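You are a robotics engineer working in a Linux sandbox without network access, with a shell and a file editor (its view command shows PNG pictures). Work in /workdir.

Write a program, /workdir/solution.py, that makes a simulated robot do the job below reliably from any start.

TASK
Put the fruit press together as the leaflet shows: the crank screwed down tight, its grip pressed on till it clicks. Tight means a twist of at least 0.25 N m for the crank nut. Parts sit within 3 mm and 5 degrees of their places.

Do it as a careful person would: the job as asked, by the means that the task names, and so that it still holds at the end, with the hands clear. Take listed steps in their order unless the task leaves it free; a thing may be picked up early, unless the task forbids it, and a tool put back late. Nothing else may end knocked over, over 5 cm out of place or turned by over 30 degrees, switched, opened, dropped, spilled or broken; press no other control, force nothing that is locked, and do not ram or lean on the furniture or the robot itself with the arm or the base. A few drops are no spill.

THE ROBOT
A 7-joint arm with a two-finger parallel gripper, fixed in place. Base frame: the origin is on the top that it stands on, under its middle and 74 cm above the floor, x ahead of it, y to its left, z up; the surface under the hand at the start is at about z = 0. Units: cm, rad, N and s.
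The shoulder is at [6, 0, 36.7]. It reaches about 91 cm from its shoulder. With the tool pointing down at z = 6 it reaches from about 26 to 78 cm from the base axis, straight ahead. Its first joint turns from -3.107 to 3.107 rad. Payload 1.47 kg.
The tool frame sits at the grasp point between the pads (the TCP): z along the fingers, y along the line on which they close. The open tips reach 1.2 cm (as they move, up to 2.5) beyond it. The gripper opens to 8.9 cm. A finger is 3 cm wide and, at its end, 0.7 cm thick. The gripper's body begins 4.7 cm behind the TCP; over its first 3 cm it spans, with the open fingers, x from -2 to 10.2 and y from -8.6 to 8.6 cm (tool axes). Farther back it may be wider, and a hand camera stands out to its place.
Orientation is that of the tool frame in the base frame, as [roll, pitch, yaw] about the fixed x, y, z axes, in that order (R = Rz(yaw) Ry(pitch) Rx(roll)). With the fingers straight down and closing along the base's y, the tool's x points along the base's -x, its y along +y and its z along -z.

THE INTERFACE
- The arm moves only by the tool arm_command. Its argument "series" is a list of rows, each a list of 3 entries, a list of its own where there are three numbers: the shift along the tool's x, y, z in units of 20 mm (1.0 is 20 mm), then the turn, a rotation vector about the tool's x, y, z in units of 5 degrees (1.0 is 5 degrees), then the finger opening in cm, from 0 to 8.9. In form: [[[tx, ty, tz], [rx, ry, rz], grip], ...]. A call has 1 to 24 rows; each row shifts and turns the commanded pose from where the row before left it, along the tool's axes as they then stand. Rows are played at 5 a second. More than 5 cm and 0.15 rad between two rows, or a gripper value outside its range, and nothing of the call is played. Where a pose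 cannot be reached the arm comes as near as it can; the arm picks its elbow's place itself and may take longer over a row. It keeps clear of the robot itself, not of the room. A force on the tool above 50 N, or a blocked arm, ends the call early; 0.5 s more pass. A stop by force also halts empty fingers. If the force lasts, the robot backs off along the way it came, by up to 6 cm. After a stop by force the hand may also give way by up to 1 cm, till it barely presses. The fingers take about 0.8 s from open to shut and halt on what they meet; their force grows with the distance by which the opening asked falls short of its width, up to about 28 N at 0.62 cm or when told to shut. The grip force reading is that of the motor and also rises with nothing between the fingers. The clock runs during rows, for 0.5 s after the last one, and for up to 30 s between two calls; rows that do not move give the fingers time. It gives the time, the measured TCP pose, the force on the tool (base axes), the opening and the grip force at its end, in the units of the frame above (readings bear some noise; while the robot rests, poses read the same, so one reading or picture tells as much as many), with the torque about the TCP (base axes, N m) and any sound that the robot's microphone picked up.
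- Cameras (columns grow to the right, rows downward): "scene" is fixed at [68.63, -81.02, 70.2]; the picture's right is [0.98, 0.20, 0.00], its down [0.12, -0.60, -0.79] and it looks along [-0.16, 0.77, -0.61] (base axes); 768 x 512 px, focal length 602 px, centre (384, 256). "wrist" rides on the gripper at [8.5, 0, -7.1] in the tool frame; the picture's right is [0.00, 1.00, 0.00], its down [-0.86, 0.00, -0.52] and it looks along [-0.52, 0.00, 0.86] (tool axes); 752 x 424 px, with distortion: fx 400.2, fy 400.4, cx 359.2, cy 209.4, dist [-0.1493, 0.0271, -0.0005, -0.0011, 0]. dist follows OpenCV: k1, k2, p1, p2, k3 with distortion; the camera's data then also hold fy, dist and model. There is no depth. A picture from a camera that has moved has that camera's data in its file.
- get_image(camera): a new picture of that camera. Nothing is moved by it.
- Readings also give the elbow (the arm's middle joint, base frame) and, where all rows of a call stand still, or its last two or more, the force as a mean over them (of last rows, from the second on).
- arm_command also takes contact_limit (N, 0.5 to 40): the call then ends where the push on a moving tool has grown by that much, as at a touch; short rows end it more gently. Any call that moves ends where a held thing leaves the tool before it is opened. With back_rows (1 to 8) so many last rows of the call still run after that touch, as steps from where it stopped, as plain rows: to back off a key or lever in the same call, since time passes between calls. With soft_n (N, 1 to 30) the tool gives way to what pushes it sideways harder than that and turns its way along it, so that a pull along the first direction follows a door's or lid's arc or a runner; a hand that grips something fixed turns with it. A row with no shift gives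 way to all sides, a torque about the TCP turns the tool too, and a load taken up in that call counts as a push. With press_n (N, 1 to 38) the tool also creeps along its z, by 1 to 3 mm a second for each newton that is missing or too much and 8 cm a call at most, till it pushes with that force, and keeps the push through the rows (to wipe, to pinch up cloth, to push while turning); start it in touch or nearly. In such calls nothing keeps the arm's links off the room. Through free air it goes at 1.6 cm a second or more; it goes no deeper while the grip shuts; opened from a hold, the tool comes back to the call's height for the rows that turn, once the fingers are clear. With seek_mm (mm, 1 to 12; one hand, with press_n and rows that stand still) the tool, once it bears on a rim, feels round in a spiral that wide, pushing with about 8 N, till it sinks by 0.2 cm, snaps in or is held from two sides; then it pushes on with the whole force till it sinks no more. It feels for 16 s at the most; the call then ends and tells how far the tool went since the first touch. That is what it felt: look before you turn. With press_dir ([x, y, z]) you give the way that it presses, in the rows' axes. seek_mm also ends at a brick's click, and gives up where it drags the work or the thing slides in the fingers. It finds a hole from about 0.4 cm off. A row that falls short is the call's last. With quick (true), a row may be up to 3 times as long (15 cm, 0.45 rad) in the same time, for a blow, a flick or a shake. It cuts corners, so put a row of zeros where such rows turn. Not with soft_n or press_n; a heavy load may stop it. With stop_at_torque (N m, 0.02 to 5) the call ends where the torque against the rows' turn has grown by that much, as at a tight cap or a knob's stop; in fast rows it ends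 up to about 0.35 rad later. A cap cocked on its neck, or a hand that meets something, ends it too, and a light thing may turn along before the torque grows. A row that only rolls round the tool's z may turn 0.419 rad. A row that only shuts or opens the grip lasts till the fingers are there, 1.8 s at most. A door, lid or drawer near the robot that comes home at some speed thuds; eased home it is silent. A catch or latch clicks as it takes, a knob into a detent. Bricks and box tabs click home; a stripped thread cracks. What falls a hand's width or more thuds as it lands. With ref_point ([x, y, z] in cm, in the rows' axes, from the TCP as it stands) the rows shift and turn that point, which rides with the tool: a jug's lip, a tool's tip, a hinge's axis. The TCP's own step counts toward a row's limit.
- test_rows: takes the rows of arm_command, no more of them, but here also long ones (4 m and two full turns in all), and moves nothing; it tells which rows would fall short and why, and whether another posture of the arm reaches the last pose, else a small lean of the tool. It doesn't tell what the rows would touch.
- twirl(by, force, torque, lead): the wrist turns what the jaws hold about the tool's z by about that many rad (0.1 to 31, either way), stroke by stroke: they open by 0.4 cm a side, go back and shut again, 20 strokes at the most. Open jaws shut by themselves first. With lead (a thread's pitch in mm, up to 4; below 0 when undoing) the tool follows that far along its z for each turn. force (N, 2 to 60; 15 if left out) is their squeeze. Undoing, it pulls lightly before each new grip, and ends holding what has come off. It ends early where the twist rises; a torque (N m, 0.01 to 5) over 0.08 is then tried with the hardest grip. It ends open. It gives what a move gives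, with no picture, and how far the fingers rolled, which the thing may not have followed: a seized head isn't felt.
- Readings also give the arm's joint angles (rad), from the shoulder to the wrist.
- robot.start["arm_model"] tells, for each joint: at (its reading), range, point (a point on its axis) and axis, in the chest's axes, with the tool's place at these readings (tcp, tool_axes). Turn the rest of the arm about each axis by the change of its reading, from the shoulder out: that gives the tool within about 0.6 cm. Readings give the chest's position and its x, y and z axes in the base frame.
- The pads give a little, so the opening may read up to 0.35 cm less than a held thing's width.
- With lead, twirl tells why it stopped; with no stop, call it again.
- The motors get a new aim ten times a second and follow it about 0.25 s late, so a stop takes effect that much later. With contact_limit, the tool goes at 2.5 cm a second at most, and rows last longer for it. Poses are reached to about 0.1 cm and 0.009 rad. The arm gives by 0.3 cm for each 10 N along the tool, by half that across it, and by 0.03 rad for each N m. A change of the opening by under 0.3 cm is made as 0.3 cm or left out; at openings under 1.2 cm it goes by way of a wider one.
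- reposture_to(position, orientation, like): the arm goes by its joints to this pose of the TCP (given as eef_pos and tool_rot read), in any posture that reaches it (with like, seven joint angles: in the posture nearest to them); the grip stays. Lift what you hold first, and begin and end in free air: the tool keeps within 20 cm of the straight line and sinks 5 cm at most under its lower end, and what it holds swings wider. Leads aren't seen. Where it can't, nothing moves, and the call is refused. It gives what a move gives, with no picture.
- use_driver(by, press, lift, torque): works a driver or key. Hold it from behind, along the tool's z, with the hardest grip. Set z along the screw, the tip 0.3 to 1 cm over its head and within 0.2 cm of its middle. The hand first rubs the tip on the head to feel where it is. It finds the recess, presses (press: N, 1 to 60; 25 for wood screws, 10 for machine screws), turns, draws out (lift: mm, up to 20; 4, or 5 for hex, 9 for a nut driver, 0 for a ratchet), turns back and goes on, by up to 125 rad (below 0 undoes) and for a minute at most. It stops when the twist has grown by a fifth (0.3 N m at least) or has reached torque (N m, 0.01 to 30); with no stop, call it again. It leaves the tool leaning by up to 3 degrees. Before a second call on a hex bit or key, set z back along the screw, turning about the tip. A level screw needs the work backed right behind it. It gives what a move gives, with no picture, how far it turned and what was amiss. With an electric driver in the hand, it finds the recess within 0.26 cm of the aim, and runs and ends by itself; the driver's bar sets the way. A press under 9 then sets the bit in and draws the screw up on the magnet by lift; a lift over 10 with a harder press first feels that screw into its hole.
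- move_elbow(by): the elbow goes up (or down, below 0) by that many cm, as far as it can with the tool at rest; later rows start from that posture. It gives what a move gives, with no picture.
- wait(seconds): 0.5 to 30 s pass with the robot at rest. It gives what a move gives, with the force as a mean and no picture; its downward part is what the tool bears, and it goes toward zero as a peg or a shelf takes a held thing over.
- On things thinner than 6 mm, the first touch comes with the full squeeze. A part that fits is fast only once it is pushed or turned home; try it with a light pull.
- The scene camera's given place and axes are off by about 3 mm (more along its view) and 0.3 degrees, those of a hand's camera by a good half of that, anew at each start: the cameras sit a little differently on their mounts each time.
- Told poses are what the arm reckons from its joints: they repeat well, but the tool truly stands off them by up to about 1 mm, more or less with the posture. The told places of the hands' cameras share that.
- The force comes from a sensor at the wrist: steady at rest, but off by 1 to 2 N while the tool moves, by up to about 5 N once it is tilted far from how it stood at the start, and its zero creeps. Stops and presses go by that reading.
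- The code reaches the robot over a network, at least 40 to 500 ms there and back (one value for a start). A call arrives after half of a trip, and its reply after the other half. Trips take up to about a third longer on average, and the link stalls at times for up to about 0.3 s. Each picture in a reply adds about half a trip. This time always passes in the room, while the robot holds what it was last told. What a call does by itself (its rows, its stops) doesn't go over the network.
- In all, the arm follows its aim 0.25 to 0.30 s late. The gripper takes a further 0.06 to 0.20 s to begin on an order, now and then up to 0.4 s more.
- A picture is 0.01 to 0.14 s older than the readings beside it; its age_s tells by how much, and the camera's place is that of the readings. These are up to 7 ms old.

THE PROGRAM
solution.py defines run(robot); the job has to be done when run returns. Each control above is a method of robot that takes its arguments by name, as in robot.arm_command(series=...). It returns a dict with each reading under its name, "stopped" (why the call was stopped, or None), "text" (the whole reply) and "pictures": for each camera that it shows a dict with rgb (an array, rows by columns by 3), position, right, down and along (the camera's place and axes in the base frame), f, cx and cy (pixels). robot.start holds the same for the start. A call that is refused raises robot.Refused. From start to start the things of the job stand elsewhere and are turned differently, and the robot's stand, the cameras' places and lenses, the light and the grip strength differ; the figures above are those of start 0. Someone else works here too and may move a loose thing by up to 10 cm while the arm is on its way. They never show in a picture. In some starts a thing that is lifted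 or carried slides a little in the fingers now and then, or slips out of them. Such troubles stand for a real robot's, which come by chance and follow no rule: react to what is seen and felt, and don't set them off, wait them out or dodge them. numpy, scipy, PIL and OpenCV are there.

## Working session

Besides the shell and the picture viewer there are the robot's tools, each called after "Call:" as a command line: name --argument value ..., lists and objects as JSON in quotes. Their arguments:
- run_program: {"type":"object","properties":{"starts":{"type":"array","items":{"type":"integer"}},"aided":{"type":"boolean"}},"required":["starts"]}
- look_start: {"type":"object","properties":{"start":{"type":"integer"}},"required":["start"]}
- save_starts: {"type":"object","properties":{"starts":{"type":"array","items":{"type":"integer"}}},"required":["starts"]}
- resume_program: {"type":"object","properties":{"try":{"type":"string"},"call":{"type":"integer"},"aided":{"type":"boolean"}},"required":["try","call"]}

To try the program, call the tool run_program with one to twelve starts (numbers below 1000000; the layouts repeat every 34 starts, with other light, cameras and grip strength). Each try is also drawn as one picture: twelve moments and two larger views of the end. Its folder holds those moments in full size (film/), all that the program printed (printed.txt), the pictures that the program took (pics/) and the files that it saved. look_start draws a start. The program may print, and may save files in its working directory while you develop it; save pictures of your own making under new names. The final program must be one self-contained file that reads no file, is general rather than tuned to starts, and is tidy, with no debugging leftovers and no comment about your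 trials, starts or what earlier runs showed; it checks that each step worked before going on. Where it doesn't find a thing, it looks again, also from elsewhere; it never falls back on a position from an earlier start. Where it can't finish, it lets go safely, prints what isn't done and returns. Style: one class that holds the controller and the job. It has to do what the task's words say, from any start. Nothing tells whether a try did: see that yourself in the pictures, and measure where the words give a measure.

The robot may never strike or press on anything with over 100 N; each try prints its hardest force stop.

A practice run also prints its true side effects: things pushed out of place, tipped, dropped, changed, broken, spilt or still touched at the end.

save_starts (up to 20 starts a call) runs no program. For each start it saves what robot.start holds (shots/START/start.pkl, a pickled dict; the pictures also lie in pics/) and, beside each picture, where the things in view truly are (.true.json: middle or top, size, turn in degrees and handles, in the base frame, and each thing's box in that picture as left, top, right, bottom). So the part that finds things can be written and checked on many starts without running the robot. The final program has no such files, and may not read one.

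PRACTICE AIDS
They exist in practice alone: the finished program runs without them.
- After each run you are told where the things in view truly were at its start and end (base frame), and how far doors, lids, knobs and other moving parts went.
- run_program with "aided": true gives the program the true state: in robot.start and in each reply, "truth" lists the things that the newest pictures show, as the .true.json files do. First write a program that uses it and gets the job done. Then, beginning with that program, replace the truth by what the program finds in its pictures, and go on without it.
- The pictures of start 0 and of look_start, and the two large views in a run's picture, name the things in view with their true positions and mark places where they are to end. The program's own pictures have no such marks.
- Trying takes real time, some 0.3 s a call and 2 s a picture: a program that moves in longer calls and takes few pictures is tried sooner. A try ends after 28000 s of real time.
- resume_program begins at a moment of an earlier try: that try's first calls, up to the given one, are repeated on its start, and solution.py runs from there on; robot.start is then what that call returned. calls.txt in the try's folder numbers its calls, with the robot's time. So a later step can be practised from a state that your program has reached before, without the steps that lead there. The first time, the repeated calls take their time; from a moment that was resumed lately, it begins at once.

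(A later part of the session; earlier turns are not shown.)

```bash
cd /workdir && cat src/20_arm.py src/33_fixtures.py src/42_search.py
```

```text
# ------------------------------------------------------------------------------------------- arm and hand

SHOULDER = np.array([6.0, 0.0, 36.7])
UPPER_ARM = np.array([5.25, 0.0, 29.3])
FOREARM = np.array([-7.75, 0.0, 34.25])
WRIST = np.array([-7.6, 0.0, 9.7])
HAND_LENGTH = 14.98
JOINT_LOW = np.array([-3.054, -2.024, -3.054, -0.052, -3.054, -1.658, -3.054])
JOINT_HIGH = np.array([3.054, 2.059, 3.054, 3.159, 3.054, 3.106, 3.054])
JOINT_AXES = (2, 1, 2, 1, 2, 1, 2)
WIDE_OPEN = 8.9

# Balls that cover the links: the joint that carries each, its centre from that joint, and its radius.
LINK_BALLS = [(2, (0, 0, 12), 7.0), (2, (0, 0, 20), 6.5), (2, (5.25, 0, 29.3), 8.0),
              (3, (-7.75, 0, 4), 6.5), (3, (-7.75, 0, 12), 5.5), (3, (-7.75, 0, 19), 5.0),
              (4, (0, 0, -10), 5.0), (4, (0, -3, -5), 4.8), (4, (0, -3.5, 0), 4.8), (4, (0, 1, 0), 4.8),
              (5, (-4, 0, 0), 4.8), (5, (-7.6, 0, -2.5), 4.8), (5, (-7.6, 0, 2.5), 4.6), (5, (-7.6, 0, 7), 4.6)]
LINK_RADII = np.array([ball[2] for ball in LINK_BALLS])


def joint_frames(joints):
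    """The axes of each link, the point on each joint's axis and the tool's pose, for one posture or many."""
    joints = np.asarray(joints, float)
    rots = [spin(joints[..., 0], 2)]
    for k in range(1, 7):
        rots.append(rots[-1] @ spin(joints[..., k], JOINT_AXES[k]))
    shoulder = SHOULDER + 0 * joints[..., :3]
    elbow = shoulder + rots[2] @ UPPER_ARM
    wrist = elbow + rots[3] @ FOREARM
    flange = wrist + rots[5] @ WRIST
    tool = pose(flange + rots[6][..., 2] * HAND_LENGTH, rots[6] * [-1, -1, 1])
    return rots, [shoulder, shoulder, shoulder, elbow, wrist, wrist, flange], tool


def tool_pose(joints):
    return joint_frames(joints)[2]


def link_balls(joints):
    rots, places, _ = joint_frames(joints)
    return np.stack([places[k] + rots[k] @ np.array(centre, float) for k, centre, _ in LINK_BALLS], -2)


def joint_room(joints):
    return np.minimum(joints - JOINT_LOW, JOINT_HIGH - joints).min(-1)


def postures(tool, count=90):
    """All postures that reach a tool pose, for evenly spaced angles of the last joint."""
    last = np.linspace(JOINT_LOW[6], JOINT_HIGH[6], count)
    hand = tool[:3, :3] @ spin(-last - np.pi, 2)
    reach = tool[:3, 3] - tool[:3, 2] * HAND_LENGTH - hand @ WRIST - SHOULDER
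    upper, fore = norm(UPPER_ARM), norm(FOREARM)
    cosine = (norm(reach) ** 2 - upper ** 2 - fore ** 2) / (2 * upper * fore)
    keep = np.abs(cosine) < 0.9995
    last, hand, line = last[keep], hand[keep], unit(reach[keep])
    bend = np.arccos(cosine[keep]) + np.arctan2(UPPER_ARM[0], UPPER_ARM[2]) - np.arctan2(FOREARM[0], FOREARM[2])
    elbow = spin(bend, 1)
    chord = unit(UPPER_ARM + elbow @ FOREARM)
    local = np.stack([np.cross(Y, chord), Y + 0 * chord, chord], 1)
    slant = (local @ elbow[:, :, 2:])[..., 0]
    along = (hand[:, :, 1] * line).sum(1)
    across = hand[:, :, 1] - line * along[:, None]
    swivel = -slant[:, 2] * along / (slant[:, 0] * norm(across) + 1e-12)
    out = []
    for side in (1, -1):
        sine = side * np.sqrt(np.clip(1 - swivel ** 2, 0, 1))
        x = unit(across) * swivel[:, None] + np.cross(line, unit(across)) * sine[:, None]
        arm = np.stack([x, np.cross(line, x), line], 2) @ local
        rest = np.swapaxes(arm @ elbow, 1, 2) @ hand
        roll, pitch = np.arctan2(-rest[:, 0, 1], rest[:, 1, 1]), np.arctan2(-rest[:, 2, 0], rest[:, 2, 2])
        pitch = np.where(pitch < -2.4, pitch + 2 * np.pi, pitch)
        for s in (1, -1):
            out.append(np.stack([np.arctan2(s * arm[:, 1, 2], s * arm[:, 0, 2]),
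                                 s * np.arccos(np.clip(arm[:, 2, 2], -1, 1)),
                                 np.arctan2(s * arm[:, 2, 1], -s * arm[:, 2, 0]),
                                 bend, roll, pitch, last], 1)[np.abs(swivel) < 1])
    out = np.concatenate(out)
    return out[joint_room(out) > 0.1]


def unhandiness(tools):
    """A guess at how hard tool poses are for the arm: it likes the fingers down, or outward when far."""
    outward = (tools[..., :3, 3] - SHOULDER) * [1, 1, 0]
    lean = np.interp(norm(outward), (10, 25, 55, 80), (-0.3, 0, 0.1, 0.9))
    easiest = unit(outward) * np.sin(lean)[..., None] - Z * np.cos(lean)[..., None]
    inward = np.maximum(-(tools[..., :3, 2] * unit(outward)).sum(-1), 0)
    return (3 * (1 - (tools[..., :3, 2] * easiest).sum(-1)) + inward * ramp(norm(outward), 30, 60)
            + 0.3 * np.maximum(-(tools[..., :3, 0] * unit(outward)).sum(-1), 0) ** 2)


def follow(joints, goal):
    """The postures by which the arm takes the tool straight to a pose, or None if it can't."""
    start = tool_pose(joints)
    way = difference(goal, start)
    count = int(max(norm(way[:3]) / 2, norm(way[3:]) / 0.12)) + 1
    path = [np.array(joints, float)]
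    for share in np.arange(1, count + 1) / count:
        aim, joints = nudged(start, way * share), path[-1]
        for _ in range(12):
            rots, places, tool = joint_frames(joints)
            error = difference(aim, tool) * [1, 1, 1, 20, 20, 20]
            if norm(error) < 0.03:
                break
            axes = np.array([rot[:, k] for rot, k in zip(rots, JOINT_AXES)])
            jacobian = np.hstack([np.cross(axes, tool[:3, 3] - places), 20 * axes]).T
            joints = joints + jacobian.T @ np.linalg.solve(jacobian @ jacobian.T + 0.05 * np.eye(6), error)
        else:
            return None
        if joint_room(joints) < 0.03 or np.abs(joints - path[-1]).max() > 0.6:
            return None
        path.append(joints)


def follow_all(joints, goals):
    """The postures on each leg of a way through several poses, for as many legs as the arm can follow."""
    leg = follow(joints, goals[0]) if goals else None
    return [] if leg is None else [leg] + follow_all(leg[-1], goals[1:])


def awkwardness(joints):
    """A cost that favours a high elbow, an untwisted arm and joints far from their ends."""
    elbow = joint_frames(joints)[1][3]
    room = np.minimum(joints - JOINT_LOW, JOINT_HIGH - joints)
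    return (0.4 * joints[..., 2] ** 2 + 0.12 * joints[..., 4] ** 2 + 0.03 * (66 - elbow[..., 2])
            + 8 * (np.maximum(0.55 - room, 0) ** 2).sum(-1) + 6 * np.maximum(0.75 - joints[..., 3], 0)
            + np.maximum(np.abs(joints[..., 0]) - 1.7, 0))


def tip_reach(opening):
    """How far the fingertips stand beyond the tool's centre; they swing on links."""
    return np.sqrt(5.5 ** 2 - (opening / 2 - 0.9) ** 2) - 3.0


def balls(centres, radius):
    return np.column_stack([centres, np.broadcast_to(radius, len(centres))])


def both_sides(cloud):
    return np.vstack([cloud, cloud * np.array([1, -1, 1, 1])[:cloud.shape[1]]])


def finger_balls(opening, gap=0.5):
    half, tip = opening / 2, tip_reach(opening)
    pad = grid(spaced(-1.4, 1.4, gap), [half + 0.1, half + 0.58], spaced(tip - 3.9, tip - 0.1, gap))
    back = grid(spaced(-0.8, 0.8, gap), [half + 1.2], spaced(tip - 3.9, tip - 1.0, gap))
    return both_sides(balls(np.vstack([pad, back]), 0.1))


def body_balls(opening, gap=1.2):
    """Balls over the finger links, the gripper's body and the camera."""
    joint = np.array([0, opening / 2 + 1.15, tip_reach(opening) - 4.55])
    knuckle = [0, np.interp(opening, (0, 3.3, 6, 8.9), (4.5, 6.1, 7.3, 8.1)),
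               np.interp(opening, (0, 3.3, 6, 8.9), (-4.4, -5.0, -5.8, -7.0))]
    outer = np.vstack([np.linspace(joint, joint + [0, 1.6, -1.75], 4), np.linspace(joint + [0, 1.6, -1.75], knuckle, 4),
                       np.linspace(knuckle, [0, 4, -8.5], 4)])
    inner = np.vstack([np.linspace(joint, [0, 2, -7], 5)[:3] + side * X for side in (-0.7, 0.7)])
    shell = grid(spaced(-1, 1, gap / 2), spaced(-1, 1, gap / 4), spaced(-15, -5.6, gap))
    shell = shell[(np.abs(shell[:, :2]).max(1) > 0.99) | (shell[:, 2] > -5.7)]
    shell[:, 0] *= np.interp(shell[:, 2], (-15, -5.6), (2.8, 1.8))
    shell[:, 1] *= 4.0
    return np.vstack([both_sides(balls(np.vstack([outer, inner]), 0.75)), balls(shell, 0.9),
                      balls(grid([-4.8], [-0.9, 0.9], [-11.2, -10, -8.9]), 1.0),
                      balls(np.array([[9.3, -0.5, -8.4], [9.3, 0.5, -8.4]]), 1.8),
                      balls(np.linspace([4, 0, -11.8], [7.6, 0, -9.4], 4), 1.0), balls(grid([0], [-4.8, 4.8], [-16.4]), 1.3)])


def hand_balls(opening):
    return np.vstack([finger_balls(opening), body_balls(opening)])


def rough_hand_balls(opening):
    """A few large balls around the whole hand, for moves through free air."""
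    half, tip = opening / 2, tip_reach(opening)
    fingers = balls(grid([-0.8, 0.8], [half + 0.5], tip - np.array([0.7, 2.3, 4.0])), 1.1)
    links = np.array([[0, half + 2.6, tip - 6.2, 1.5], [0, np.interp(opening, (0, 8.9), (4.3, 7.6)), tip - 7.7, 1.7]])
    body = balls(grid([0], [2.6], [-7.6, -10.5, -14]), np.array([3.4, 3.7, 4.0]))
    return np.vstack([both_sides(np.vstack([fingers, links, body])),
                      [[-4, 0, -10, 2.8], [9.3, 0, -8.4, 2.2], [5.5, 0, -10.8, 2.0]]])


def finger_solids(opening):
    """Convex solids over the fingers and their links, for what they hide from the hand's camera."""
    half, tip = opening / 2, tip_reach(opening)
    pad = np.vstack([grid((-1.55, 1.55), (half, half + 0.8), (tip - 4.1, tip + 0.03)),
                     grid((-1, 1), [half + 1.45], (tip - 4.1, tip - 0.8))])
    link = grid((-1.5, 1.5), (half + 0.2, half + 3.5), (tip - 7.5, tip - 3.8))
    return [solid(corners * [1, side, 1]) for corners in (pad, link) for side in (1, -1)]


def block(xs, ys, zs):
    """An obstacle that is a box."""
    low, high = np.array([xs, ys, zs], float).T
    return Record(frame=pose((low + high) / 2), size=(high - low) / 2, bore=None)


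def drum(radius, zs, bore=0.0, centre=(0, 0)):
    """An obstacle that is an upright cylinder or tube."""
    return Record(frame=pose((*centre, (zs[0] + zs[1]) / 2)), size=np.array([radius, radius, (zs[1] - zs[0]) / 2]),
                  bore=bore)


def placed(obstacles, frame):
    return [Record(frame=frame @ o.frame, size=o.size, bore=o.bore) for o in obstacles]


def swollen(obstacles, margin):
    return [Record(frame=o.frame, size=o.size + margin, bore=o.bore and o.bore - margin) for o in obstacles]


def distances(points, obstacles, far=6.0):
    """The distance from each point to the nearest obstacle, up to far; it is below zero inside one."""
    flat = points.reshape(-1, 3)
    out = np.full(len(flat), far)
    low, high = flat.min(0) - far, flat.max(0) + far
    for o in obstacles:
        centre, extent = o.frame[:3, 3], np.abs(o.frame[:3, :3]) @ o.size
        if (centre - extent > high).any() or (centre + extent < low).any():
            continue
        x, y, z = np.abs(o.frame[:3, :3].T @ (flat - centre).T)
        if o.bore is None:
            a, b = x - o.size[0], y - o.size[1]
        else:
            radius = np.hypot(x, y)
            a, b = radius - o.size[0], (o.bore or -far) - radius
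        c = z - o.size[2]
        outside = np.sqrt(np.maximum(a, 0) ** 2 + np.maximum(b, 0) ** 2 + np.maximum(c, 0) ** 2)
        out = np.minimum(out, outside + np.minimum(np.maximum(np.maximum(a, b), c), 0))
    return out.reshape(points.shape[:-1])


def clearance(cloud, frames, obstacles, far=6.0):
    """The least gap between a cloud of balls, carried by each of the frames, and the obstacles."""
    return (distances(apply(frames, cloud[:, :3]), obstacles, far + cloud[:, 3].max()) - cloud[:, 3]).min(-1)


TABLE = [block((-200, 200), (-200, 200), (-50, 0))]
STAND = [block((-15, 13.4), (-13.4, 22), (6.8, 10)), drum(12.0, (0, 7)), drum(3.2, (10, 120), centre=(-11.5, 17)),
         drum(6.4, (10, 12), centre=SHOULDER[:2]), drum(5.4, (10, 42), centre=SHOULDER[:2])]


def within_reach(tools, obstacles):
    """Whether the wrist behind each tool pose is near enough for the arm, and clear of it and of the obstacles."""
    wrist = balls(grid([0], [0], (-17.7, -24.7, -27.2)), 4.6)
    reaches = norm(apply(tools, wrist[:, :3]) - SHOULDER)
    return (reaches[..., 1] < 72.3) & (reaches.min(-1) > 13.5) & (clearance(wrist, tools, obstacles, 2.0) > 0.9)


def arm_clearance(joints, cloud, obstacles):
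    """The least gap between the arm and the obstacles, or between the arm and itself or its hand."""
    centres, tool = link_balls(joints), tool_pose(joints)
    outside = (distances(centres[..., 1:, :], obstacles, 14.0) - LINK_RADII[1:]).min(-1)
    hand = apply(tool, cloud[:, :3])
    ends = np.concatenate([hand, centres[..., 7:, :]], -2)
    upper = norm(ends[..., None, :] - centres[..., None, :2, :]) - LINK_RADII[:2]
    upper = (upper.min(-1) - np.concatenate([cloud[:, 3], LINK_RADII[7:]])).min(-1)
    top = (norm(ends - SHOULDER) - 8.0 - np.concatenate([cloud[:, 3], LINK_RADII[7:]])).min(-1)
    fore = ((norm(hand[..., None, :] - centres[..., None, 2:7, :]) - LINK_RADII[2:7]).min(-1) - cloud[:, 3]).min(-1)
    return np.minimum(np.minimum(outside, top), np.minimum(upper, fore + 1.0))


# ---------------------------------------------------------------------------------------- the workplace
# The board's frame has its origin on the table under the spindle, x along the board and y away from the spout.

BOARD_TOP, RACK_TOP, PAN_BOTTOM, PAN_FLOOR, SLOT_TOP, SPINDLE_TOP = 1.4, 3.18, 3.7, 4.8, 6.42, 20.8
RING_SEAT, SPACER_SEAT, WASHER_SEAT, NUT_SEAT = 13.92, 16.0, 19.0, 19.8
SLOT_RADIUS, TABLE_FRONT = 5.48, -28.0
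RACK_ROWS = (4.0, 13.48)


def slot_lines(length, width, height):
    """The edges of a band with eight slots."""
    centres = [turned(k * np.pi / 4) @ pose((0, SLOT_RADIUS, height)) for k in range(8)]
    return sum((rectangle(centre, length, width) for centre in centres), circle(4.54, height, sides=48))


RACK_BOXES = [((-38.58, -15.18), (y - 1.48, y + 1.48), (BOARD_TOP, RACK_TOP)) for y in RACK_ROWS]
RACK_SLOTS = pose(grid(-26.88 + 6.17 * (np.arange(4) - 1.5), RACK_ROWS, [RACK_TOP]))
PAN_SLOTS = turned((np.arange(8) - 2) * np.pi / 4) @ pose((0, SLOT_RADIUS, SLOT_TOP))
REST_BOX = ((23.88, 25.1), (9.0, 12.0), (BOARD_TOP, 2.85))
BOARD_BOX = ((-42, 42), (-13.5, 18.5), (0, BOARD_TOP))
BOARD = shape([grid(*sides) for sides in [BOARD_BOX, REST_BOX] + RACK_BOXES], gap=0.6)
PAN = shape([lathe([(0.6, 5), (0.6, SPINDLE_TOP - 0.35), (0.5, SPINDLE_TOP)])],
            slot_lines(2.48, 1.08, SLOT_TOP) + circle(6.87, SLOT_TOP, sides=48)
            + circle(9.15, SLOT_TOP + 0.16, sides=96) + circle(9.75, SLOT_TOP + 0.16, sides=96), gap=0.37)
PAN_SOLIDS = [solid(lathe([(9.2, PAN_BOTTOM), (9.7, 4.2), (9.7, SLOT_TOP - 0.05)], 24)),
              solid(lathe([(0.6, 5), (0.6, SPINDLE_TOP - 0.1)], 12))]
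BOARD_BULK = [block(*BOARD_BOX)] + [block(*(np.array(sides) + np.outer((0.12, 0.12, 0), (-1, 1))))
                                    for sides in [REST_BOX] + RACK_BOXES]
PAN_BULK = [drum(9.8, (PAN_BOTTOM, 6.65), 9.1), drum(6.87, (PAN_BOTTOM, SLOT_TOP), 4.54),
            drum(9.8, (PAN_BOTTOM, PAN_FLOOR)), drum(0.6, (PAN_BOTTOM, SPINDLE_TOP)), block((-0.8, 0.8), (-12.6, -9), (2.4, 5)),
            *(drum(1.2, (BOARD_TOP, PAN_BOTTOM), centre=foot) for foot in grid((-5.2, 5.2), (-5.2, 5.2)))]
AWNING = [block((-200, 200), (-200, 200), (80, 120))]
SURROUNDINGS = [block((-150, 150), (39, 60), (0, 28)), block((-150, -62), (12, 60), (0, 75)),
                block((62, 150), (12, 60), (0, 75)), block((-150, -84), (-150, 60), (0, 120)),
                block((84, 150), (-150, 60), (0, 120))] + AWNING

# The leaflet's frame has its origin in the middle of its lower edge; it leans back on a prop.
LEAFLET_LEAN = 26.2 * DEG
LEAFLET_SHEET = turned(-LEAFLET_LEAN, 0)
LEAFLET = shape([], rectangle(LEAFLET_SHEET @ pose((0, 0, 14.75), spin(np.pi / 2, 0)), 42, 29.5, -LEAFLET_SHEET[:3, 1]), 0.8)
LEAFLET_SOLIDS = [solid(np.vstack([grid((-21, 21), (0, 19), [0]), grid((-21, 21), [13], [26.4])]))]
LEAFLET_BULK = (placed([block((-21.3, 21.3), (-0.2, 1), (0, 29.8))], LEAFLET_SHEET)
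                + [block((-21.3, 21.3), (3, 20), (0, 6)), block((-21.3, 21.3), (7, 20), (0, 14)),
                   block((-21.3, 21.3), (11, 20), (0, 22))])
STAND_SOLIDS = [solid(grid((-15, 13.4), (-13.4, 22), (7, 10))), solid(lathe([(6, 10), (6, 42)], 12, (*SHOULDER[:2], 0)))]


# ------------------------------------------------------------------------------------------------ searching

CELL = 0.4
SURE = 0.65


def edge_map(view, colour):
    """For each of eight directions, how many quarter pixels it is to an edge of that direction next to the colour."""
    key = ("edges", colour)
    if key not in view.maps:
        light = cv2.GaussianBlur(view.light, (0, 0), 0.8)
        tones = (light @ TONES) / (light.mean(2, keepdims=True) + np.float32(0.15))
        tones[..., 0] = np.log(light.mean(2) + 0.15)
        slopes = np.stack([cv2.Sobel(tones, cv2.CV_32F, *order) / 8 for order in ((1, 0), (0, 1))])
        slopes = np.take_along_axis(slopes, (slopes ** 2).sum(0).argmax(2)[None, ..., None], 3)[..., 0]
        edges = cv2.Canny(*(slopes * 5000).astype(np.int16), 40, 80, L2gradient=True) > 0
        if colour:
            edges &= cv2.dilate(colour_mask(view, colour), np.ones((7, 7))) > 0.5
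        sector = np.arctan2(slopes[0], -slopes[1]) * 8 / np.pi
        gaps = (cv2.distanceTransform(np.uint8(~edges | (np.abs((sector - k + 4) % 8 - 4) > 0.9)), cv2.DIST_L2, 3)
                for k in range(8))
        view.maps[key] = np.stack([np.uint8(4 * np.minimum(gap, 63)) for gap in gaps])
    return view.maps[key]


def edge_merit(model, frames, views, colour, tolerance):
    """For each of many frames, the share of a shape's edges that the pictures show within a tolerance."""
    if len(frames) > 2000:
        return np.concatenate([edge_merit(model, half, views, colour, tolerance) for half in np.array_split(frames, 2)])
    index = spread_out(model.points, 72)
    frames, local = frames.astype(np.float32), model.points[index].astype(np.float32)
    ends = apply(frames, np.vstack([local, local + 0.1 * model.tangents[index]]).astype(np.float32))
    total, whole = 0, 0.3 * len(index) / 4
    for view in views:
        sight = unit(apply(inverse(frames), view.frame[None, :3, 3]) - local)
        f1, f2 = np.einsum("npk,pk->np", sight, model.n1[index]), np.einsum("npk,pk->np", sight, model.n2[index])
        weight = np.where((f1 * f2 < 0) | (~model.crease[index] & (np.abs(f1 + f2) < 0.4)), 1,
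                          0.4 * (model.crease[index] & (np.minimum(f1, f2) > 0.2)))
        pixels, depth = project(view, ends)
        pixels, along, depth = pixels[:, :len(index)], pixels[:, len(index):] - pixels[:, :len(index)], depth[:, :len(index)]
        weight = weight * in_picture(view, pixels, depth)
        u, v = (np.clip(np.rint(pixels[..., k]), 0, view.rgb.shape[1 - k] - 1).astype(int) for k in (0, 1))
        sector = np.rint(np.arctan2(along[..., 1], along[..., 0]) * 8 / np.pi).astype(int) % 8
        gaps = edge_map(view, colour)[sector, v, u] / 4 / (1 + tolerance * view.focal[0] / np.maximum(depth, 1))
        total, whole = total + (weight * np.exp(-gaps ** 2)).sum(1), whole + weight.sum(1)
    return total / whole


def occupancy(views, colour, low, counts, solid_things):
    """For each cell of a box, how surely the pictures agree that something of the colour is in it."""
    points = (low + CELL * grid(*map(np.arange, counts))).astype(np.float32)
    masks = [cv2.dilate(colour_mask(view, colour), np.ones((3, 3))) for view in views]
    members = np.array([np.concatenate([look_up(view, mask, chunk) for chunk in np.array_split(points, 16)])
                        for view, mask in zip(views, masks)])
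    some = np.flatnonzero(np.nansum(members, 0) > 1.2)
    members, cells = members[:, some], np.zeros(len(points), np.float32)
    for row, view in zip(members, views):
        for solids, frame in view.screens:
            row[hidden(points[some], view.frame[:3, 3], solids, frame)] = np.nan
    if len(some):
        cells[some] = (np.nansum(members, 0) / (np.isfinite(members).sum(0) + 0.25)) ** 3
        cells[some] *= distances(points[some], solid_things) > -0.1
    return cells.reshape(counts)


def distinct(part, frames, merit, size, count):
    """The best frames, but only one of those that lie within about size of each other."""
    axes = frames[:, :3, 0 if part is PARTS["nut"] else 2]
    middles = apply(frames, np.array([part.middle, part.core.mean(0)]))
    keys = np.rint(np.hstack([middles.reshape(-1, 6), axes * np.roll(axes, 1, 1) * part.reach, axes ** 2 * part.reach / 2]) / size)
    order = np.argsort(-merit)
    _, first = np.unique(keys[order] @ 97.0 ** np.arange(12) % 1e15 + keys[order] @ np.sqrt(np.arange(2, 14)), return_index=True)
    return frames[order[np.sort(first)][:count]]


def propose(part, views, low, high, solid_things, count, random):
    """Rough frames at which a part may lie within a box: those that fill the colour's space and match its edges."""
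    counts = np.ceil((high - low) / CELL).astype(int)
    border = int(2 * part.reach / CELL) + 3
    cells = np.pad(occupancy(views, part.colour, low, counts, solid_things), border)
    origin, strides = low - border * CELL, np.array(cells.strides) // cells.itemsize
    anchors = np.argwhere(cells > 0.3)
    anchors = anchors[random.permutation(len(anchors))[:8000]]
    frames, fills, cells, starts = [], [], cells.ravel(), anchors @ strides
    for rot in part.rests:
        offsets = np.rint((part.core - part.core[0]) @ rot.T / CELL).astype(int) @ strides
        fill = cells[starts[:, None] + offsets].mean(1)
        good = np.flatnonzero(fill > 0.3)
        fill = fill[good] + random.uniform(0, 0.05, len(good))
        best = np.argsort(-fill)[:150000 // len(part.rests)]
        frames.append(pose(origin + CELL * anchors[good[best]] - rot @ part.core[0], rot))
        fills.append(fill[best])
    frames = np.concatenate(frames)
    if not len(frames):
        return frames
    frames = distinct(part, frames, np.concatenate(fills), 1.0, 150 * count)
    for tolerance, size, keep, copies in ((0.4, 1.5, 20, 5), (0.28, 1.5, 8, 8), (0.18, 2.0, 4, 12), (0.12, 2.0, 2, 0)):
        fill = cells[np.clip(np.rint((apply(frames, part.core) - origin) / CELL).astype(int) @ strides, 0, len(cells) - 1)]
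        merit = np.sqrt(fill.mean(1)) * edge_merit(part.shape, frames, views, part.colour, tolerance)
        frames = distinct(part, frames, merit, size, keep * count)
        steps = random.normal(0, 0.6 * tolerance, (copies * len(frames), 6)) * ([1] * 3 + [1.5 / part.reach] * 3)
        if copies:
            middles = np.repeat(frames, copies, 0) @ pose(part.middle)
            frames = np.concatenate([frames, nudged(middles, steps) @ pose(-part.middle)])
    return frames


def screens_of(things):
    return [(PARTS[thing.kind].screens, thing.frame) for thing in things]


def new_thing(kind, frame, quality=1.0):
    return Record(kind=kind, frame=frame, quality=quality, sure=quality > SURE, tries=0)


def among(thing, things):
    return any(other is thing for other in things)


def middle(thing):
    return apply(thing.frame, PARTS[thing.kind].middle[None])[0]


def bulk_of(things):
    return sum((placed(PARTS[thing.kind].bulk, thing.frame) for thing in things), [])


def top_points(thing):
    """Points on top of a thing, first those by which it can best be slid along: low and near its middle."""
    part = PARTS[thing.kind]
    core = apply(thing.frame, part.core)
    columns = np.vstack([core, (core + core[0]) / 2])[:, None] + np.arange(12, -0.1, -0.05)[:, None] * Z
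    inside = distances(columns, bulk_of([thing])) < 0
    tops = columns[np.arange(len(columns)), inside.argmax(1)][inside.any(1)]
    return tops[np.argsort(norm((tops - middle(thing))[:, :2]) + 0.5 * tops[:, 2])]


def points_behind(thing, way):
    """Points from which a fingertip would push a thing along a way, the lowest first."""
    part = PARTS[thing.kind]
    centre, skin = apply(thing.frame, part.core).mean(0), apply(thing.frame, part.shape.points)
    skin = skin[np.abs((skin - centre) @ np.cross(Z, way)) < 1.5]
    back, low = ((skin - centre) @ way).min(), skin[:, 2].min() + 0.28
    heights = spaced(low, np.clip(skin[:, 2].max() - 0.4, low, low + 2.4), 0.4)
    return np.array([np.append((centre + (back - gap) * way)[:2], height) for height in heights for gap in (1.0, 1.7)])


def quality(part, frame, views, screens=()):
    """From 0 to 1, how well the pictures bear out a part at a frame; less if little of it is in sight."""
    share, found = support(part.shape, frame, views, part.colour, screens).T
    return (share * found).sum() / (share.sum() + 0.1)


def overlap(part, frame, obstacles):
    return (distances(apply(frame, part.core), obstacles) < 0).mean()


def detect(kind, views, low, high, solid_things, others, count, random):
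    """Up to count parts of a kind within a box, the surest first. Others are parts that are known to be there."""
    part, found = PARTS[kind], []
    taken = solid_things + bulk_of(others)
    for _ in range(3):
        screens, before = screens_of(others + found), len(found)
        frames = propose(part, views, low, high, taken, 3 + 2 * (count - before), random)
        frames = [fit(part.shape, frame, views, part.colour, (5, 4, 3, 2, 2, 1.5), screens=screens) for frame in frames]
        scored = [(quality(part, frame, views, screens), frame) for frame in frames]
        scored.sort(key=lambda pair: -pair[0])
        for score, frame in scored:
            if score > max(0.5, scored[0][0] - 0.2) and len(found) < count and overlap(part, frame, taken) < 0.12:
                found.append(new_thing(kind, frame, score))
                taken = taken + placed(part.bulk, frame)
        if len(found) in (before, count):
            break
    return found
```

```bash
cd /workdir && cat src/64_planning.py src/66_handling.py
```

```text
    # Planning

    def rate(self, frames, grasps, widths, obstacles):
        """All grasps on a part at all frames: the tool's poses, the openings to come and go with, and the costs,
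        which are infinite where the hand has no room."""
        tools = frames[:, None] @ grasps
        costs, openings = unhandiness(tools), np.zeros(tools.shape[:2])
        costs[~within_reach(tools, obstacles)] = np.inf
        for width in np.unique(widths):
            left = np.nonzero((widths == width) & np.isfinite(costs))
            for gap, penalty in ((0, None), (2.2, 0.0), (1.4, 0.3), (0.8, 1.0)):
                if not len(left[0]):
                    break
                room = np.minimum(clearance(finger_balls(width + gap), tools[left], obstacles, 1.0),
                                  clearance(body_balls(width + gap), tools[left], obstacles, 1.5) - 0.2)
                fits = tuple(index[room > 0.04] for index in left)
                if gap:
                    openings[fits] = width + gap
                    costs[fits] += penalty + 0.5 * ramp(room[room > 0.04], 0.3, 0)
                left = tuple(index[room <= 0.04] for index in left) if gap else fits
        return tools, openings, np.where(openings > 0, costs, np.inf)

    def plan_visit(self, part, frame, tool, opening, obstacles, picking):
        """How to get to a grasp and away again: the empty hand moves along its fingers, the full one straight up
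        or down. Gives the posture to begin in and the poses on the way, or None."""
        empty = rough_hand_balls(opening)
        full = np.vstack([empty, balls(apply(inverse(tool) @ frame, part.skin), 0.2)])
        back = tool @ pose(-STAND_OFF * Z)
        over, above = shifted(back, self.headroom(back, empty) * Z), shifted(tool, self.headroom(tool, full) * Z)
        way = np.concatenate([np.linspace(a, b, 6)[1:] for a, b in ((tool, back), (back, over))])
        if clearance(hand_balls(opening), way, obstacles, 1.0).min() < 0.04:
            return None
        if clearance(body_balls(opening), np.linspace(tool, above, 10), obstacles, 1.0).min() < 0.1:
            return None
        joints, costs = self.choose_postures(tool, empty, obstacles, ARM_MARGIN)
        for _ in range(3):
            if not len(joints):
                break
            legs = follow_all(joints[0], [above]) + follow_all(joints[0], [back, over])
            if (len(legs) == 3 and arm_clearance(np.concatenate(legs), empty, obstacles).min() > ARM_MARGIN
                    and arm_clearance(np.array([legs[0][-1], legs[2][-1]]), full, self.airspace()).min() > 1.0):
                return Record(frame=frame, tool=tool, opening=opening, back=back, cost=costs[0],
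                              start=over if picking else above, joints=legs[2 if picking else 0][-1])
            unlike = norm(joints - joints[0]) > 0.7
            joints, costs = joints[unlike], costs[unlike]
        return None

    def best_visit(self, part, frames, rated, obstacles, picking):
        """The cheapest way to use one grasp at any of the frames, or None."""
        tools, openings, costs = rated
        best = None
        for k in np.argsort(costs)[:12]:
            if not np.isfinite(costs[k]) or (best is not None and costs[k] > best.rating + 0.3):
                break
            visit = self.plan_visit(part, frames[k], tools[k], openings[k], obstacles, picking)
            if visit is not None:
                visit.rating, visit.cost = costs[k], costs[k] + 0.5 * visit.cost
                best = visit if best is None or visit.cost < best.cost else best
        return best

    def grasp_cost(self, thing, frame):
        """The cost of the best of the plain grasps on a thing, were it at a frame."""
        part = PARTS[thing.kind]
        plain = part.costs < 0.8
        frames = frame @ part.likenesses[::1 + len(part.likenesses) // 16]
        return (part.costs[plain] + self.rate(frames, part.grasps[plain], part.widths[plain], self.obstacles(thing))[2]).min()

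    def plan_transfer(self, thing, goals):
        """The cheapest grasp that takes a thing from where it is to one of the goals, or None.
        The more often the thing was tried, the more the choice is left to chance."""
        part, obstacles = PARTS[thing.kind], self.obstacles(thing)
        frames = thing.frame @ part.likenesses
        picks = self.rate(frames, part.grasps, part.widths, obstacles)
        index = np.flatnonzero(np.isfinite(picks[2]).any(0))
        if not len(index) or not len(goals):
            return None
        picks, puts = [column[:, index] for column in picks], self.rate(goals, part.grasps[index], part.widths[index], obstacles)
        costs = part.costs[index] + self.random.uniform(0, min(thing.tries, 3), len(index))
        ratings, best = costs + picks[2].min(0) + puts[2].min(0), None
        for k in np.argsort(ratings)[:25]:
            if not np.isfinite(ratings[k]) or (best is not None and ratings[k] > best.rating + 0.5):
                break
            pick = self.best_visit(part, frames, [column[:, k] for column in picks], obstacles, True)
            put = pick and self.best_visit(part, goals, [column[:, k] for column in puts], obstacles, False)
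            if put and (best is None or costs[k] + pick.cost + put.cost < best.cost):
                best = Record(thing=thing, pick=pick, put=put, grasp=index[k], rating=ratings[k],
                              cost=costs[k] + pick.cost + put.cost)
        return best

    def plan_touch(self, thing, points, shift, tilts):
        """How to set the shut fingertips down at one of the points, on or by a thing, and move them on by a shift."""
        choices = grid(range(len(points)), np.arange(0, 2 * np.pi, np.pi / 8), tilts)
        tools = np.array([frame for k, angle, tilt in choices for frame, _, _ in
                          pinch(points[int(k)], PAD_CORNER if tilt else PAD_TIP, -Z, heading(angle), tilt, 0, 0)])
        tools = tools[np.argsort(unhandiness(tools) + np.repeat(choices @ [0.15, 0, 0.02], 2))]
        hand, rough, obstacles = hand_balls(0), rough_hand_balls(0), self.obstacles(thing)
        tools = tools[within_reach(tools, obstacles) & within_reach(shifted(tools, shift), obstacles)]
        for cloud, offset, things in ((hand[::7], shift, []), (hand, 0.4 * Z, [thing]), (hand, 0 * Z, [])):
            if len(tools):
                tools = tools[clearance(cloud, shifted(tools, offset), obstacles + bulk_of(things), 1.0) > 0.15][:500]
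        for tool in tools[:80]:
            back, end = shifted(tool, HOVER * Z) @ pose(-STAND_OFF * Z), shifted(tool, shift)
            start, finish = (shifted(low, self.headroom(low, rough) * Z) for low in (back, end))
            stops = [start, back, shifted(tool, HOVER * Z), tool, end, finish]
            way = np.concatenate([np.linspace(a, b, 10) for a, b in zip(stops, stops[1:])])
            if clearance(hand, way, obstacles, 1.0).min() < 0.15 or clearance(hand, way[:30], bulk_of([thing])).min() < -0.1:
                continue
            for joints in self.choose_postures(tool, rough, obstacles, ARM_MARGIN)[0][:1]:
                legs = follow_all(joints, [back, start]) + follow_all(joints, [end, finish])
                if len(legs) == 4 and arm_clearance(np.concatenate(legs), rough, obstacles).min() > ARM_MARGIN:
                    return Record(tool=tool, back=back, start=start, joints=legs[1][-1], shift=shift)
        return None

    def beyond_board(self, points):
        """How far points lie outside the board's rim, seen from above."""
        local = apply(inverse(self.board), points)[:, :2]
        return (np.abs(local - np.mean(BOARD_BOX[:2], 1)) - np.ptp(BOARD_BOX[:2], axis=1) / 2).max(1)

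    def place_cost(self, thing, shift):
        """How hard it would be to grasp a thing once it has been shifted and has come to lie level there."""
        part, rot = PARTS[thing.kind], thing.frame[:3, :3]
        up = max([*rot.T, *-rot.T], key=lambda axis: axis[2])
        frame = pose(middle(thing) + shift, swing(up, Z) @ rot) @ pose(-part.middle)
        points = apply(frame, part.skin)
        beyond = self.beyond_board(points)
        frame = shifted(frame, (BOARD_TOP * (beyond.min() < 0) - points[:, 2].min()) * Z)
        return (min(self.grasp_cost(thing, frame), 8) + 3 * (beyond.min() < 0.3 and beyond.max() > 0.5)
                + 2 * max(TABLE_FRONT + 6 - apply(inverse(self.board), points)[:, 1].min(), 0))

    def slide_shifts(self, thing):
        """Shifts that would bring a thing to where the fingers have room: one for each direction, the best first."""
        part, obstacles = PARTS[thing.kind], self.obstacles(thing)
        points = apply(thing.frame, np.vstack([part.skin, part.core]))
        allowed, lengths, options = np.minimum(distances(points, obstacles), 0) - 0.12, np.arange(0.5, 18.1, 0.5), []
        for way in heading(np.arange(16) * np.pi / 8) @ self.board[:3, :3].T:
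            stuck = (distances(points + lengths[:, None, None] * way, obstacles) < allowed).any(1)
            costs = {length: self.place_cost(thing, length * way) + self.place_cost(thing, 0.7 * length * way) / 2
                     + 0.12 * length + 0.8 * self.slides / length + self.random.uniform(0, 0.3 * thing.tries)
                     for length in (1, 2, 3.5, 6, 9, 13, 18) if not stuck[lengths <= length].any()}
            options += [(cost, length * way) for length, cost in costs.items() if cost == min(costs.values())]
        return [shift for _, shift in sorted(options, key=lambda option: option[0])]

    def plan_slide(self, thing):
        """How to slide a thing into the open, or None. Drawing it by its top and pushing it from behind take turns."""
        level, shifts, tops = np.abs(thing.frame[2, :3]).max() > 0.97, self.slide_shifts(thing)[:8], top_points(thing)
        tops = tops[np.argsort(-distances(tops + 2.5 * Z, self.obstacles(thing), 1.8), kind="stable")[:8]]
        for pushing in (False, True) if (self.slides + level) % 2 else (True, False):
            for shift in shifts:
                points = points_behind(thing, unit(shift)) if pushing else tops
                plan = self.plan_touch(thing, points, shift + pushing * unit(shift), (0, 20, 40, 55, 68))
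                if plan:
                    plan.pushing = pushing
                    return plan
        return None

    def free_spots(self, thing, count=3):
        """Level places with room around them, at a handy distance from the arm."""
        spots = apply(self.board, grid(np.arange(-54, 54.1, 2), np.arange(-22, 20.1, 2), [0]))
        edge = self.beyond_board(spots)
        spots[:, 2] += BOARD_TOP * (edge < 0)
        size = PARTS[thing.kind].reach
        others = [o for o in self.obstacles(thing) if o.frame[2, 3] + (np.abs(o.frame[2, :3]) @ o.size) > BOARD_TOP + 0.3
                  or o.size.max() < 20]
        room = distances(spots * [1, 1, 0] + 2 * Z, others, 20.0) - size
        costs = (np.abs(norm((spots - SHOULDER)[:, :2]) - 42) / 10) ** 2 + 0.4 * np.maximum(9 - room, 0) + 0.3 * (edge > 0)
        costs[(np.abs(edge) < size + 1.5) | (room < 1.5)] = np.inf
        out = []
        for _ in range(count):
            if np.isfinite(costs.min()):
                out.append(spots[costs.argmin()])
                costs[norm(spots - out[-1]) < 8] = np.inf
        return np.array(out).reshape(-1, 3)

    def resting_places(self, thing):
        """Where a thing can be put for a new grasp, the best first: frames, and how deep it sinks in there."""
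        part = PARTS[thing.kind]
        if thing.kind == "stave":
            first_half_open = sum(other.kind == "stave" for other in self.built) < 4
            goals = stave_seats(np.concatenate([self.board @ RACK_SLOTS, self.pan @ PAN_SLOTS[:4 if first_half_open else 8]]))
            others = bulk_of(other for other in self.loose + self.built if other is not thing)
            yield goals[clearance(balls(np.vstack([part.skin, part.core]), 0), goals, others) > 0.3], TENON
        spots = pose(self.free_spots(thing))
        for stance in part.stances:
            yield (spots[:, None] @ around(16) @ stance).reshape(-1, 4, 4), 0.0

    # Taking and putting

    def creep(self, goal, limit=4.0, step=0.2):
        """Goes to a pose in short steps and stops at a touch. Tells how far from the pose the tool is left."""
        return 0.0 if self.line(goal, step, contact_limit=limit) else norm(goal[:3, 3] - self.tool[:3, 3])

    def withdraw(self):
        self.line(self.aim @ pose(-STAND_OFF * Z), 1.0, contact_limit=12)

    def sight(self, thing):
        """By how much a thing lies off its known place as the hand sees it now; None if it isn't there."""
        view, before = self.snap(), middle(thing)
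        axes = swing(Z, unit(before - view.frame[:3, 3]))
        frame, (share, found) = self.remeasure(thing, [view], (12, 8, 6, 4, 3, 2, 2), stiffness(np.array([0.4, 0.4, 0.05]), 0.03, axes))
        if share[0] < 0.2:
            return np.zeros(3)
        offset = middle(new_thing(thing.kind, frame)) - before
        return offset if found[0] > 0.45 and norm(offset) < 0.7 else None

    def close_on(self, tool, width):
        """Feels its way to a grasp and shuts the fingers. Tells whether they hold something of that width."""
        if self.creep(tool @ pose(-0.8 * Z), 6.0, 0.45) > 0 or all(self.creep(tool, step=0.16) > 0.35 for _ in range(2)):
            return False
        if self.stopped:
            self.shift(0.15 * Z)
        self.fingers(width - 0.9)
        return -0.55 < self.width - width < 0.3

    def take(self, plan):
        """Grasps a thing as planned and lifts it. Tells whether it is in the fingers."""
        thing, part, visit = plan.thing, PARTS[plan.thing.kind], plan.pick
        thing.frame = visit.frame
        self.get_clear()
        self.fingers(visit.opening)
        if not (self.travel(visit.joints, visit.start) and self.line(visit.back, 1.5, contact_limit=10)):
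            return False
        offset = self.sight(thing)
        if offset is None:
            return False
        if not self.close_on(shifted(visit.tool, offset), part.widths[plan.grasp]):
            self.fingers(visit.opening)
            self.withdraw()
            return False
        self.forget(thing)
        self.held = Record(kind=thing.kind, in_hand=inverse(part.grasps[plan.grasp]), width=self.width, quality=0.0)
        self.slides, grasped = 0, self.aim
        self.shift(3 * Z, 0.5, contact_limit=15)
        self.get_clear()
        if not self.measure_held() and self.holding() and thing.kind != "stave":
            self.lower_blindly(grasped)
        return self.holding() and self.held.quality > 0

    def holding(self):
        if self.held is not None and self.width < self.opening + 0.25:
            self.lose_held()
        return self.held is not None

    def measure_held(self, view=None):
        """Measures how the held thing sits between the fingers; a later picture counts only if it shows a change.
        The colour counts little, as it changes with the background. Tells whether the thing is there and was found."""
        if not self.holding():
            return False
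        held, part, view = self.held, PARTS[self.held.kind], view or self.snap()
        screens, centre = screens_of(self.built), pose(view.tool[:3, 3] + view.tool[:3, 2] * (tip_reach(self.width) - 1))
        frame = known = view.tool @ held.in_hand

        def score(frame):
            return np.mean([support(part.shape, frame, [view], colour, screens)[0, 1] for colour in (None, None, part.colour)])

        best, margin = (score(known), known), 0.05 if held.quality else -0.05
        for spread in (1, 6):
            if spread > 1:
                steps = grid(spaced(-1.5, 1.5, 0.25), [0], spaced(-1, 2, 0.25), [0], spaced(-1.2, 1.2, 0.05), [0])
                frames = nudged(centre, (steps.reshape(-1, 2, 3) @ view.tool[:3, :3].T).reshape(-1, 6)) @ inverse(centre) @ known
                frame = frames[sum(edge_merit(part.shape, frames, [view], colour, 0.1) for colour in (None, part.colour)).argmax()]
            hold = stiffness(np.array([0.1 * spread, 0.05, 0.1 * spread]), np.array([0.015, 0.04 * spread, 0.015]), view.tool[:3, :3])
            prior = (frame, about(hold, centre[:3, 3] - frame[:3, 3]))
            for colour in (part.colour, None):
                fitted = fit(part.shape, frame, [view], colour, (10, 8, 6, 4, 3, 2, 2, 1.5), prior, screens)
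                if score(fitted) > best[0] + margin:
                    best, margin = (score(fitted), fitted), 0.03
            if best[0] > 0.78:
                break
            margin = 0.08
        if best[0] > 0.5:
            held.quality, held.in_hand = best[0], inverse(view.tool) @ best[1]
        return best[0] > 0.5

    def plan_put(self, goals):
        """How to bring the held thing to one of the goals, if need be with hardly any room; or None."""
        for squeeze in (0, 0.15):
            obstacles = swollen(self.obstacles(), -squeeze)
            rated = self.rate(goals, inverse(self.held.in_hand)[None], np.array([self.held.width + 0.15]), obstacles)
            visit = self.best_visit(PARTS[self.held.kind], goals, [column[:, 0] for column in rated], obstacles, False)
            if visit:
                return visit
        return None

    def hold_at(self, frame):
        """The tool pose that brings the held thing to a frame."""
        return frame @ inverse(self.held.in_hand)

    def check_over(self, goal):
        """Looks at the held thing and at the goal under it. Gives the goal as the hand sees it, or None."""
        view = self.snap()
        if not self.measure_held(view):
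            return None
        offset = self.press_offset(view) if norm((goal - self.pan)[:2, 3]) < 8 else np.zeros(3)
        if offset is None:
            self.find_press()
            return None
        return shifted(goal, offset * [1, 1, 0])

    def bring_over(self, goals, height):
        """Carries the held thing to a height over the handiest of the goals. Gives that visit, or None."""
        for _ in range(3):
            visit = self.holding() and self.plan_put(goals)
            if not visit or not self.travel(visit.joints, visit.start) or self.check_over(visit.frame) is None:
                return None
            if norm(difference(self.hold_at(visit.frame), visit.tool) * [1, 1, 1, 8, 8, 8]) < 0.8:
                hover = self.hold_at(shifted(visit.frame, height * Z))
                if not (self.line(shifted(hover, 2 * Z), 1.5) and self.line(hover, 0.5, contact_limit=6)):
                    return None
                visit.seat = self.check_over(visit.frame)
                return None if visit.seat is None else visit
        return None

    def let_go(self, opening):
        """Opens the fingers and takes the hand back. The thing is noted as loose, where it is thought to stand."""
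        thing = new_thing(self.held.kind, self.tool @ self.held.in_hand)
        self.held = None
        self.loose.append(thing)
        self.fingers(opening)
        self.withdraw()
        return thing

    def set_down(self, goals, mouth):
        """Sets the held thing down at one of the goals, to be taken again later."""
        visit = self.bring_over(goals, mouth + 0.8)
        if visit is None or (mouth and not self.insert(visit.seat, mouth)):
            return False
        if not mouth:
            self.sink(visit.seat, -0.6, 2.5, 0.08)
        return self.holding() and self.let_go(visit.opening) is not None

    def lower_blindly(self, tool):
        """Lowers a thing that sits in the fingers in an unknown way toward a pose till it touches, and lets go."""
        self.creep(tool, 3.0, 0.3)
        self.lose_held()
        self.fingers(self.width + 2.5)
        self.withdraw()

    def lay_down(self):
        """Gets rid of the held thing at a free spot."""
        height = 20 + 2 * PARTS[self.held.kind].reach
        tools = (pose(self.free_spots(self.held) + height * Z)[:, None] @ around(8) @ turned(np.pi, 0)).reshape(-1, 4, 4)
        for tool in tools[np.argsort(unhandiness(tools))]:
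            if self.holding() and self.go(tool):
                self.lower_blindly(shifted(tool, (2 - height) * Z) if self.shift(-14 * Z) else self.aim)

    def put_aside(self):
        """Empties the hand."""
        if self.holding() and self.get_clear() and self.measure_held():
            for places, mouth in self.resting_places(self.held):
                if len(places) and self.set_down(places, mouth) or not self.holding():
                    return
        if self.holding():
            self.lay_down()

    def height_over(self, frame):
        return (self.tool @ self.held.in_hand)[2, 3] - frame[2, 3]

    def sink(self, seat, height, limit, step):
        """Lowers the held thing straight down to a height over its seat, or till it is held back."""
        if self.holding():
            self.creep(shifted(self.aim, (height + seat[2, 3] - (self.aim @ self.held.in_hand)[2, 3]) * Z), limit, step)
        return self.holding()

    def give_way(self, force, moment):
        """Presses on a little, then shifts and turns the held thing the way its seat pushes it.
        Force and moment are the readings without that push."""
        in_hand, skin = self.held.in_hand, PARTS[self.held.kind].skin
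        self.shift(-0.2 * Z)
        self.rest()
        frame = self.aim @ in_hand
        foot = pose(np.append(frame[:2, 3], apply(frame, skin)[:, 2].min()))
        push = self.force - force
        twist = self.moment - moment - np.cross(foot[:3, 3] - self.tool[:3, 3], push) / 100
        step = np.concatenate([np.clip(0.04 * push, -0.15, 0.15) * [1, 1, 0] + 0.2 * Z, np.clip(0.08 * twist, -0.025, 0.025)])
        self.line(nudged(foot, step) @ inverse(foot) @ self.aim)

    def insert(self, seat, mouth, enough=0.15):
        """Lowers the held thing into its seat, which it meets at the mouth's height.
        Tells whether it got down to the height that is enough."""
        self.line(self.hold_at(shifted(seat, (mouth + 0.35) * Z)), 0.5)
        self.rest()
        force, moment, sought = self.force, self.moment, False
        self.sink(seat, max(mouth - 0.8, -0.3), 3.0, 0.1)
        for attempt in range(9):
            if not self.holding() or self.height_over(seat) < enough + 0.04 * attempt:
                return self.holding()
            depth = mouth - self.height_over(seat)
            if self.stopped and not sought and depth < min(0.15 + 0.25 * attempt, 0.9):
                self.rest(seek_mm=4, **self.downward(6))
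                sought = True
            elif self.stopped and attempt:
                if depth < 0.4:
                    return False
                self.give_way(force, moment)
            if self.holding() and self.height_over(seat) > 1.2 and mouth - self.height_over(seat) > 0.6:
                self.sink(seat, 0.8, 7.0, 0.4)
            if self.holding() and self.height_over(seat) > enough:
                self.sink(seat, max(self.height_over(seat) - 1.3, -0.35), 7.0 + attempt, 0.12)
        return False

    # Pushing with the fingertips

    def hover(self, plan):
        """Brings the shut fingers to just over where they are to be set down. Tells whether they got there."""
        self.get_clear()
        self.fingers(0)
        return (self.travel(plan.joints, plan.start) and self.line(plan.back, 1.5, contact_limit=8)
                and self.line(shifted(plan.tool, HOVER * Z), 0.6, contact_limit=6))

    def touch(self, plan):
        """Sets the shut fingers down on a thing. Gives the force read just before, or None if they met nothing."""
        if self.hover(plan):
            self.rest()
            free = self.force
            if 0 < self.creep(shifted(plan.tool, -0.8 * Z), 3.0, 0.12) < 2.0:
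                return free
        return None

    def draw(self, plan):
        """Presses lightly on a thing and draws it along. Gives how far it should have gone."""
        free = self.touch(plan)
        if free is None:
            return np.zeros(3)
        press = self.downward(float(np.clip(4 + free[2], 1.5, 9)))
        self.rest(**press)
        self.shift(plan.shift, 0.5, contact_limit=14, **press)
        return self.tool[:3, 3] - plan.tool[:3, 3]

    def push(self, plan):
        """Pushes a thing along from behind. Gives how far it should have gone."""
        if not self.hover(plan) or self.creep(plan.tool, 3.0, 0.15) > 0.3:
            return np.zeros(3)
        if self.stopped:
            self.shift(0.15 * Z)
        self.shift(plan.shift, 0.4, contact_limit=8)
        self.shift(-0.6 * unit(plan.shift))
        return self.tool[:3, 3] - plan.tool[:3, 3]

    def slide(self, thing):
        """Slides a thing into the open. Tells whether that could be tried."""
        plan = apply(thing.frame, PARTS[thing.kind].skin)[:, 2].max() < 9 and self.plan_slide(thing)
        if plan:
            self.slides += 1
            thing.frame = shifted(thing.frame, (self.push if plan.pushing else self.draw)(plan) * [1, 1, 0])
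            self.shift(HOVER * Z, 0.7, contact_limit=8)
        return bool(plan)

    def press_on(self, thing, point, most):
        """Presses straight down on a thing, harder and harder till it clicks, and gives way to the sides."""
        plan, quiet = self.plan_touch(thing, [point], np.zeros(3), (0, 15)), not self.clicked
        free = self.touch(plan) if plan else None
        if free is not None:
            for force in [*spaced(5, most, 3.5), most, most]:
                aside = np.clip(0.013 * (self.force - free), -0.08, 0.08) * [1, 1, 0]
                if not self.play([shifted(self.aim, aside)] * 7, **self.downward(force)) or (quiet and self.clicked):
                    break
            self.line(shifted(self.aim, 3 * Z), 0.6)
```

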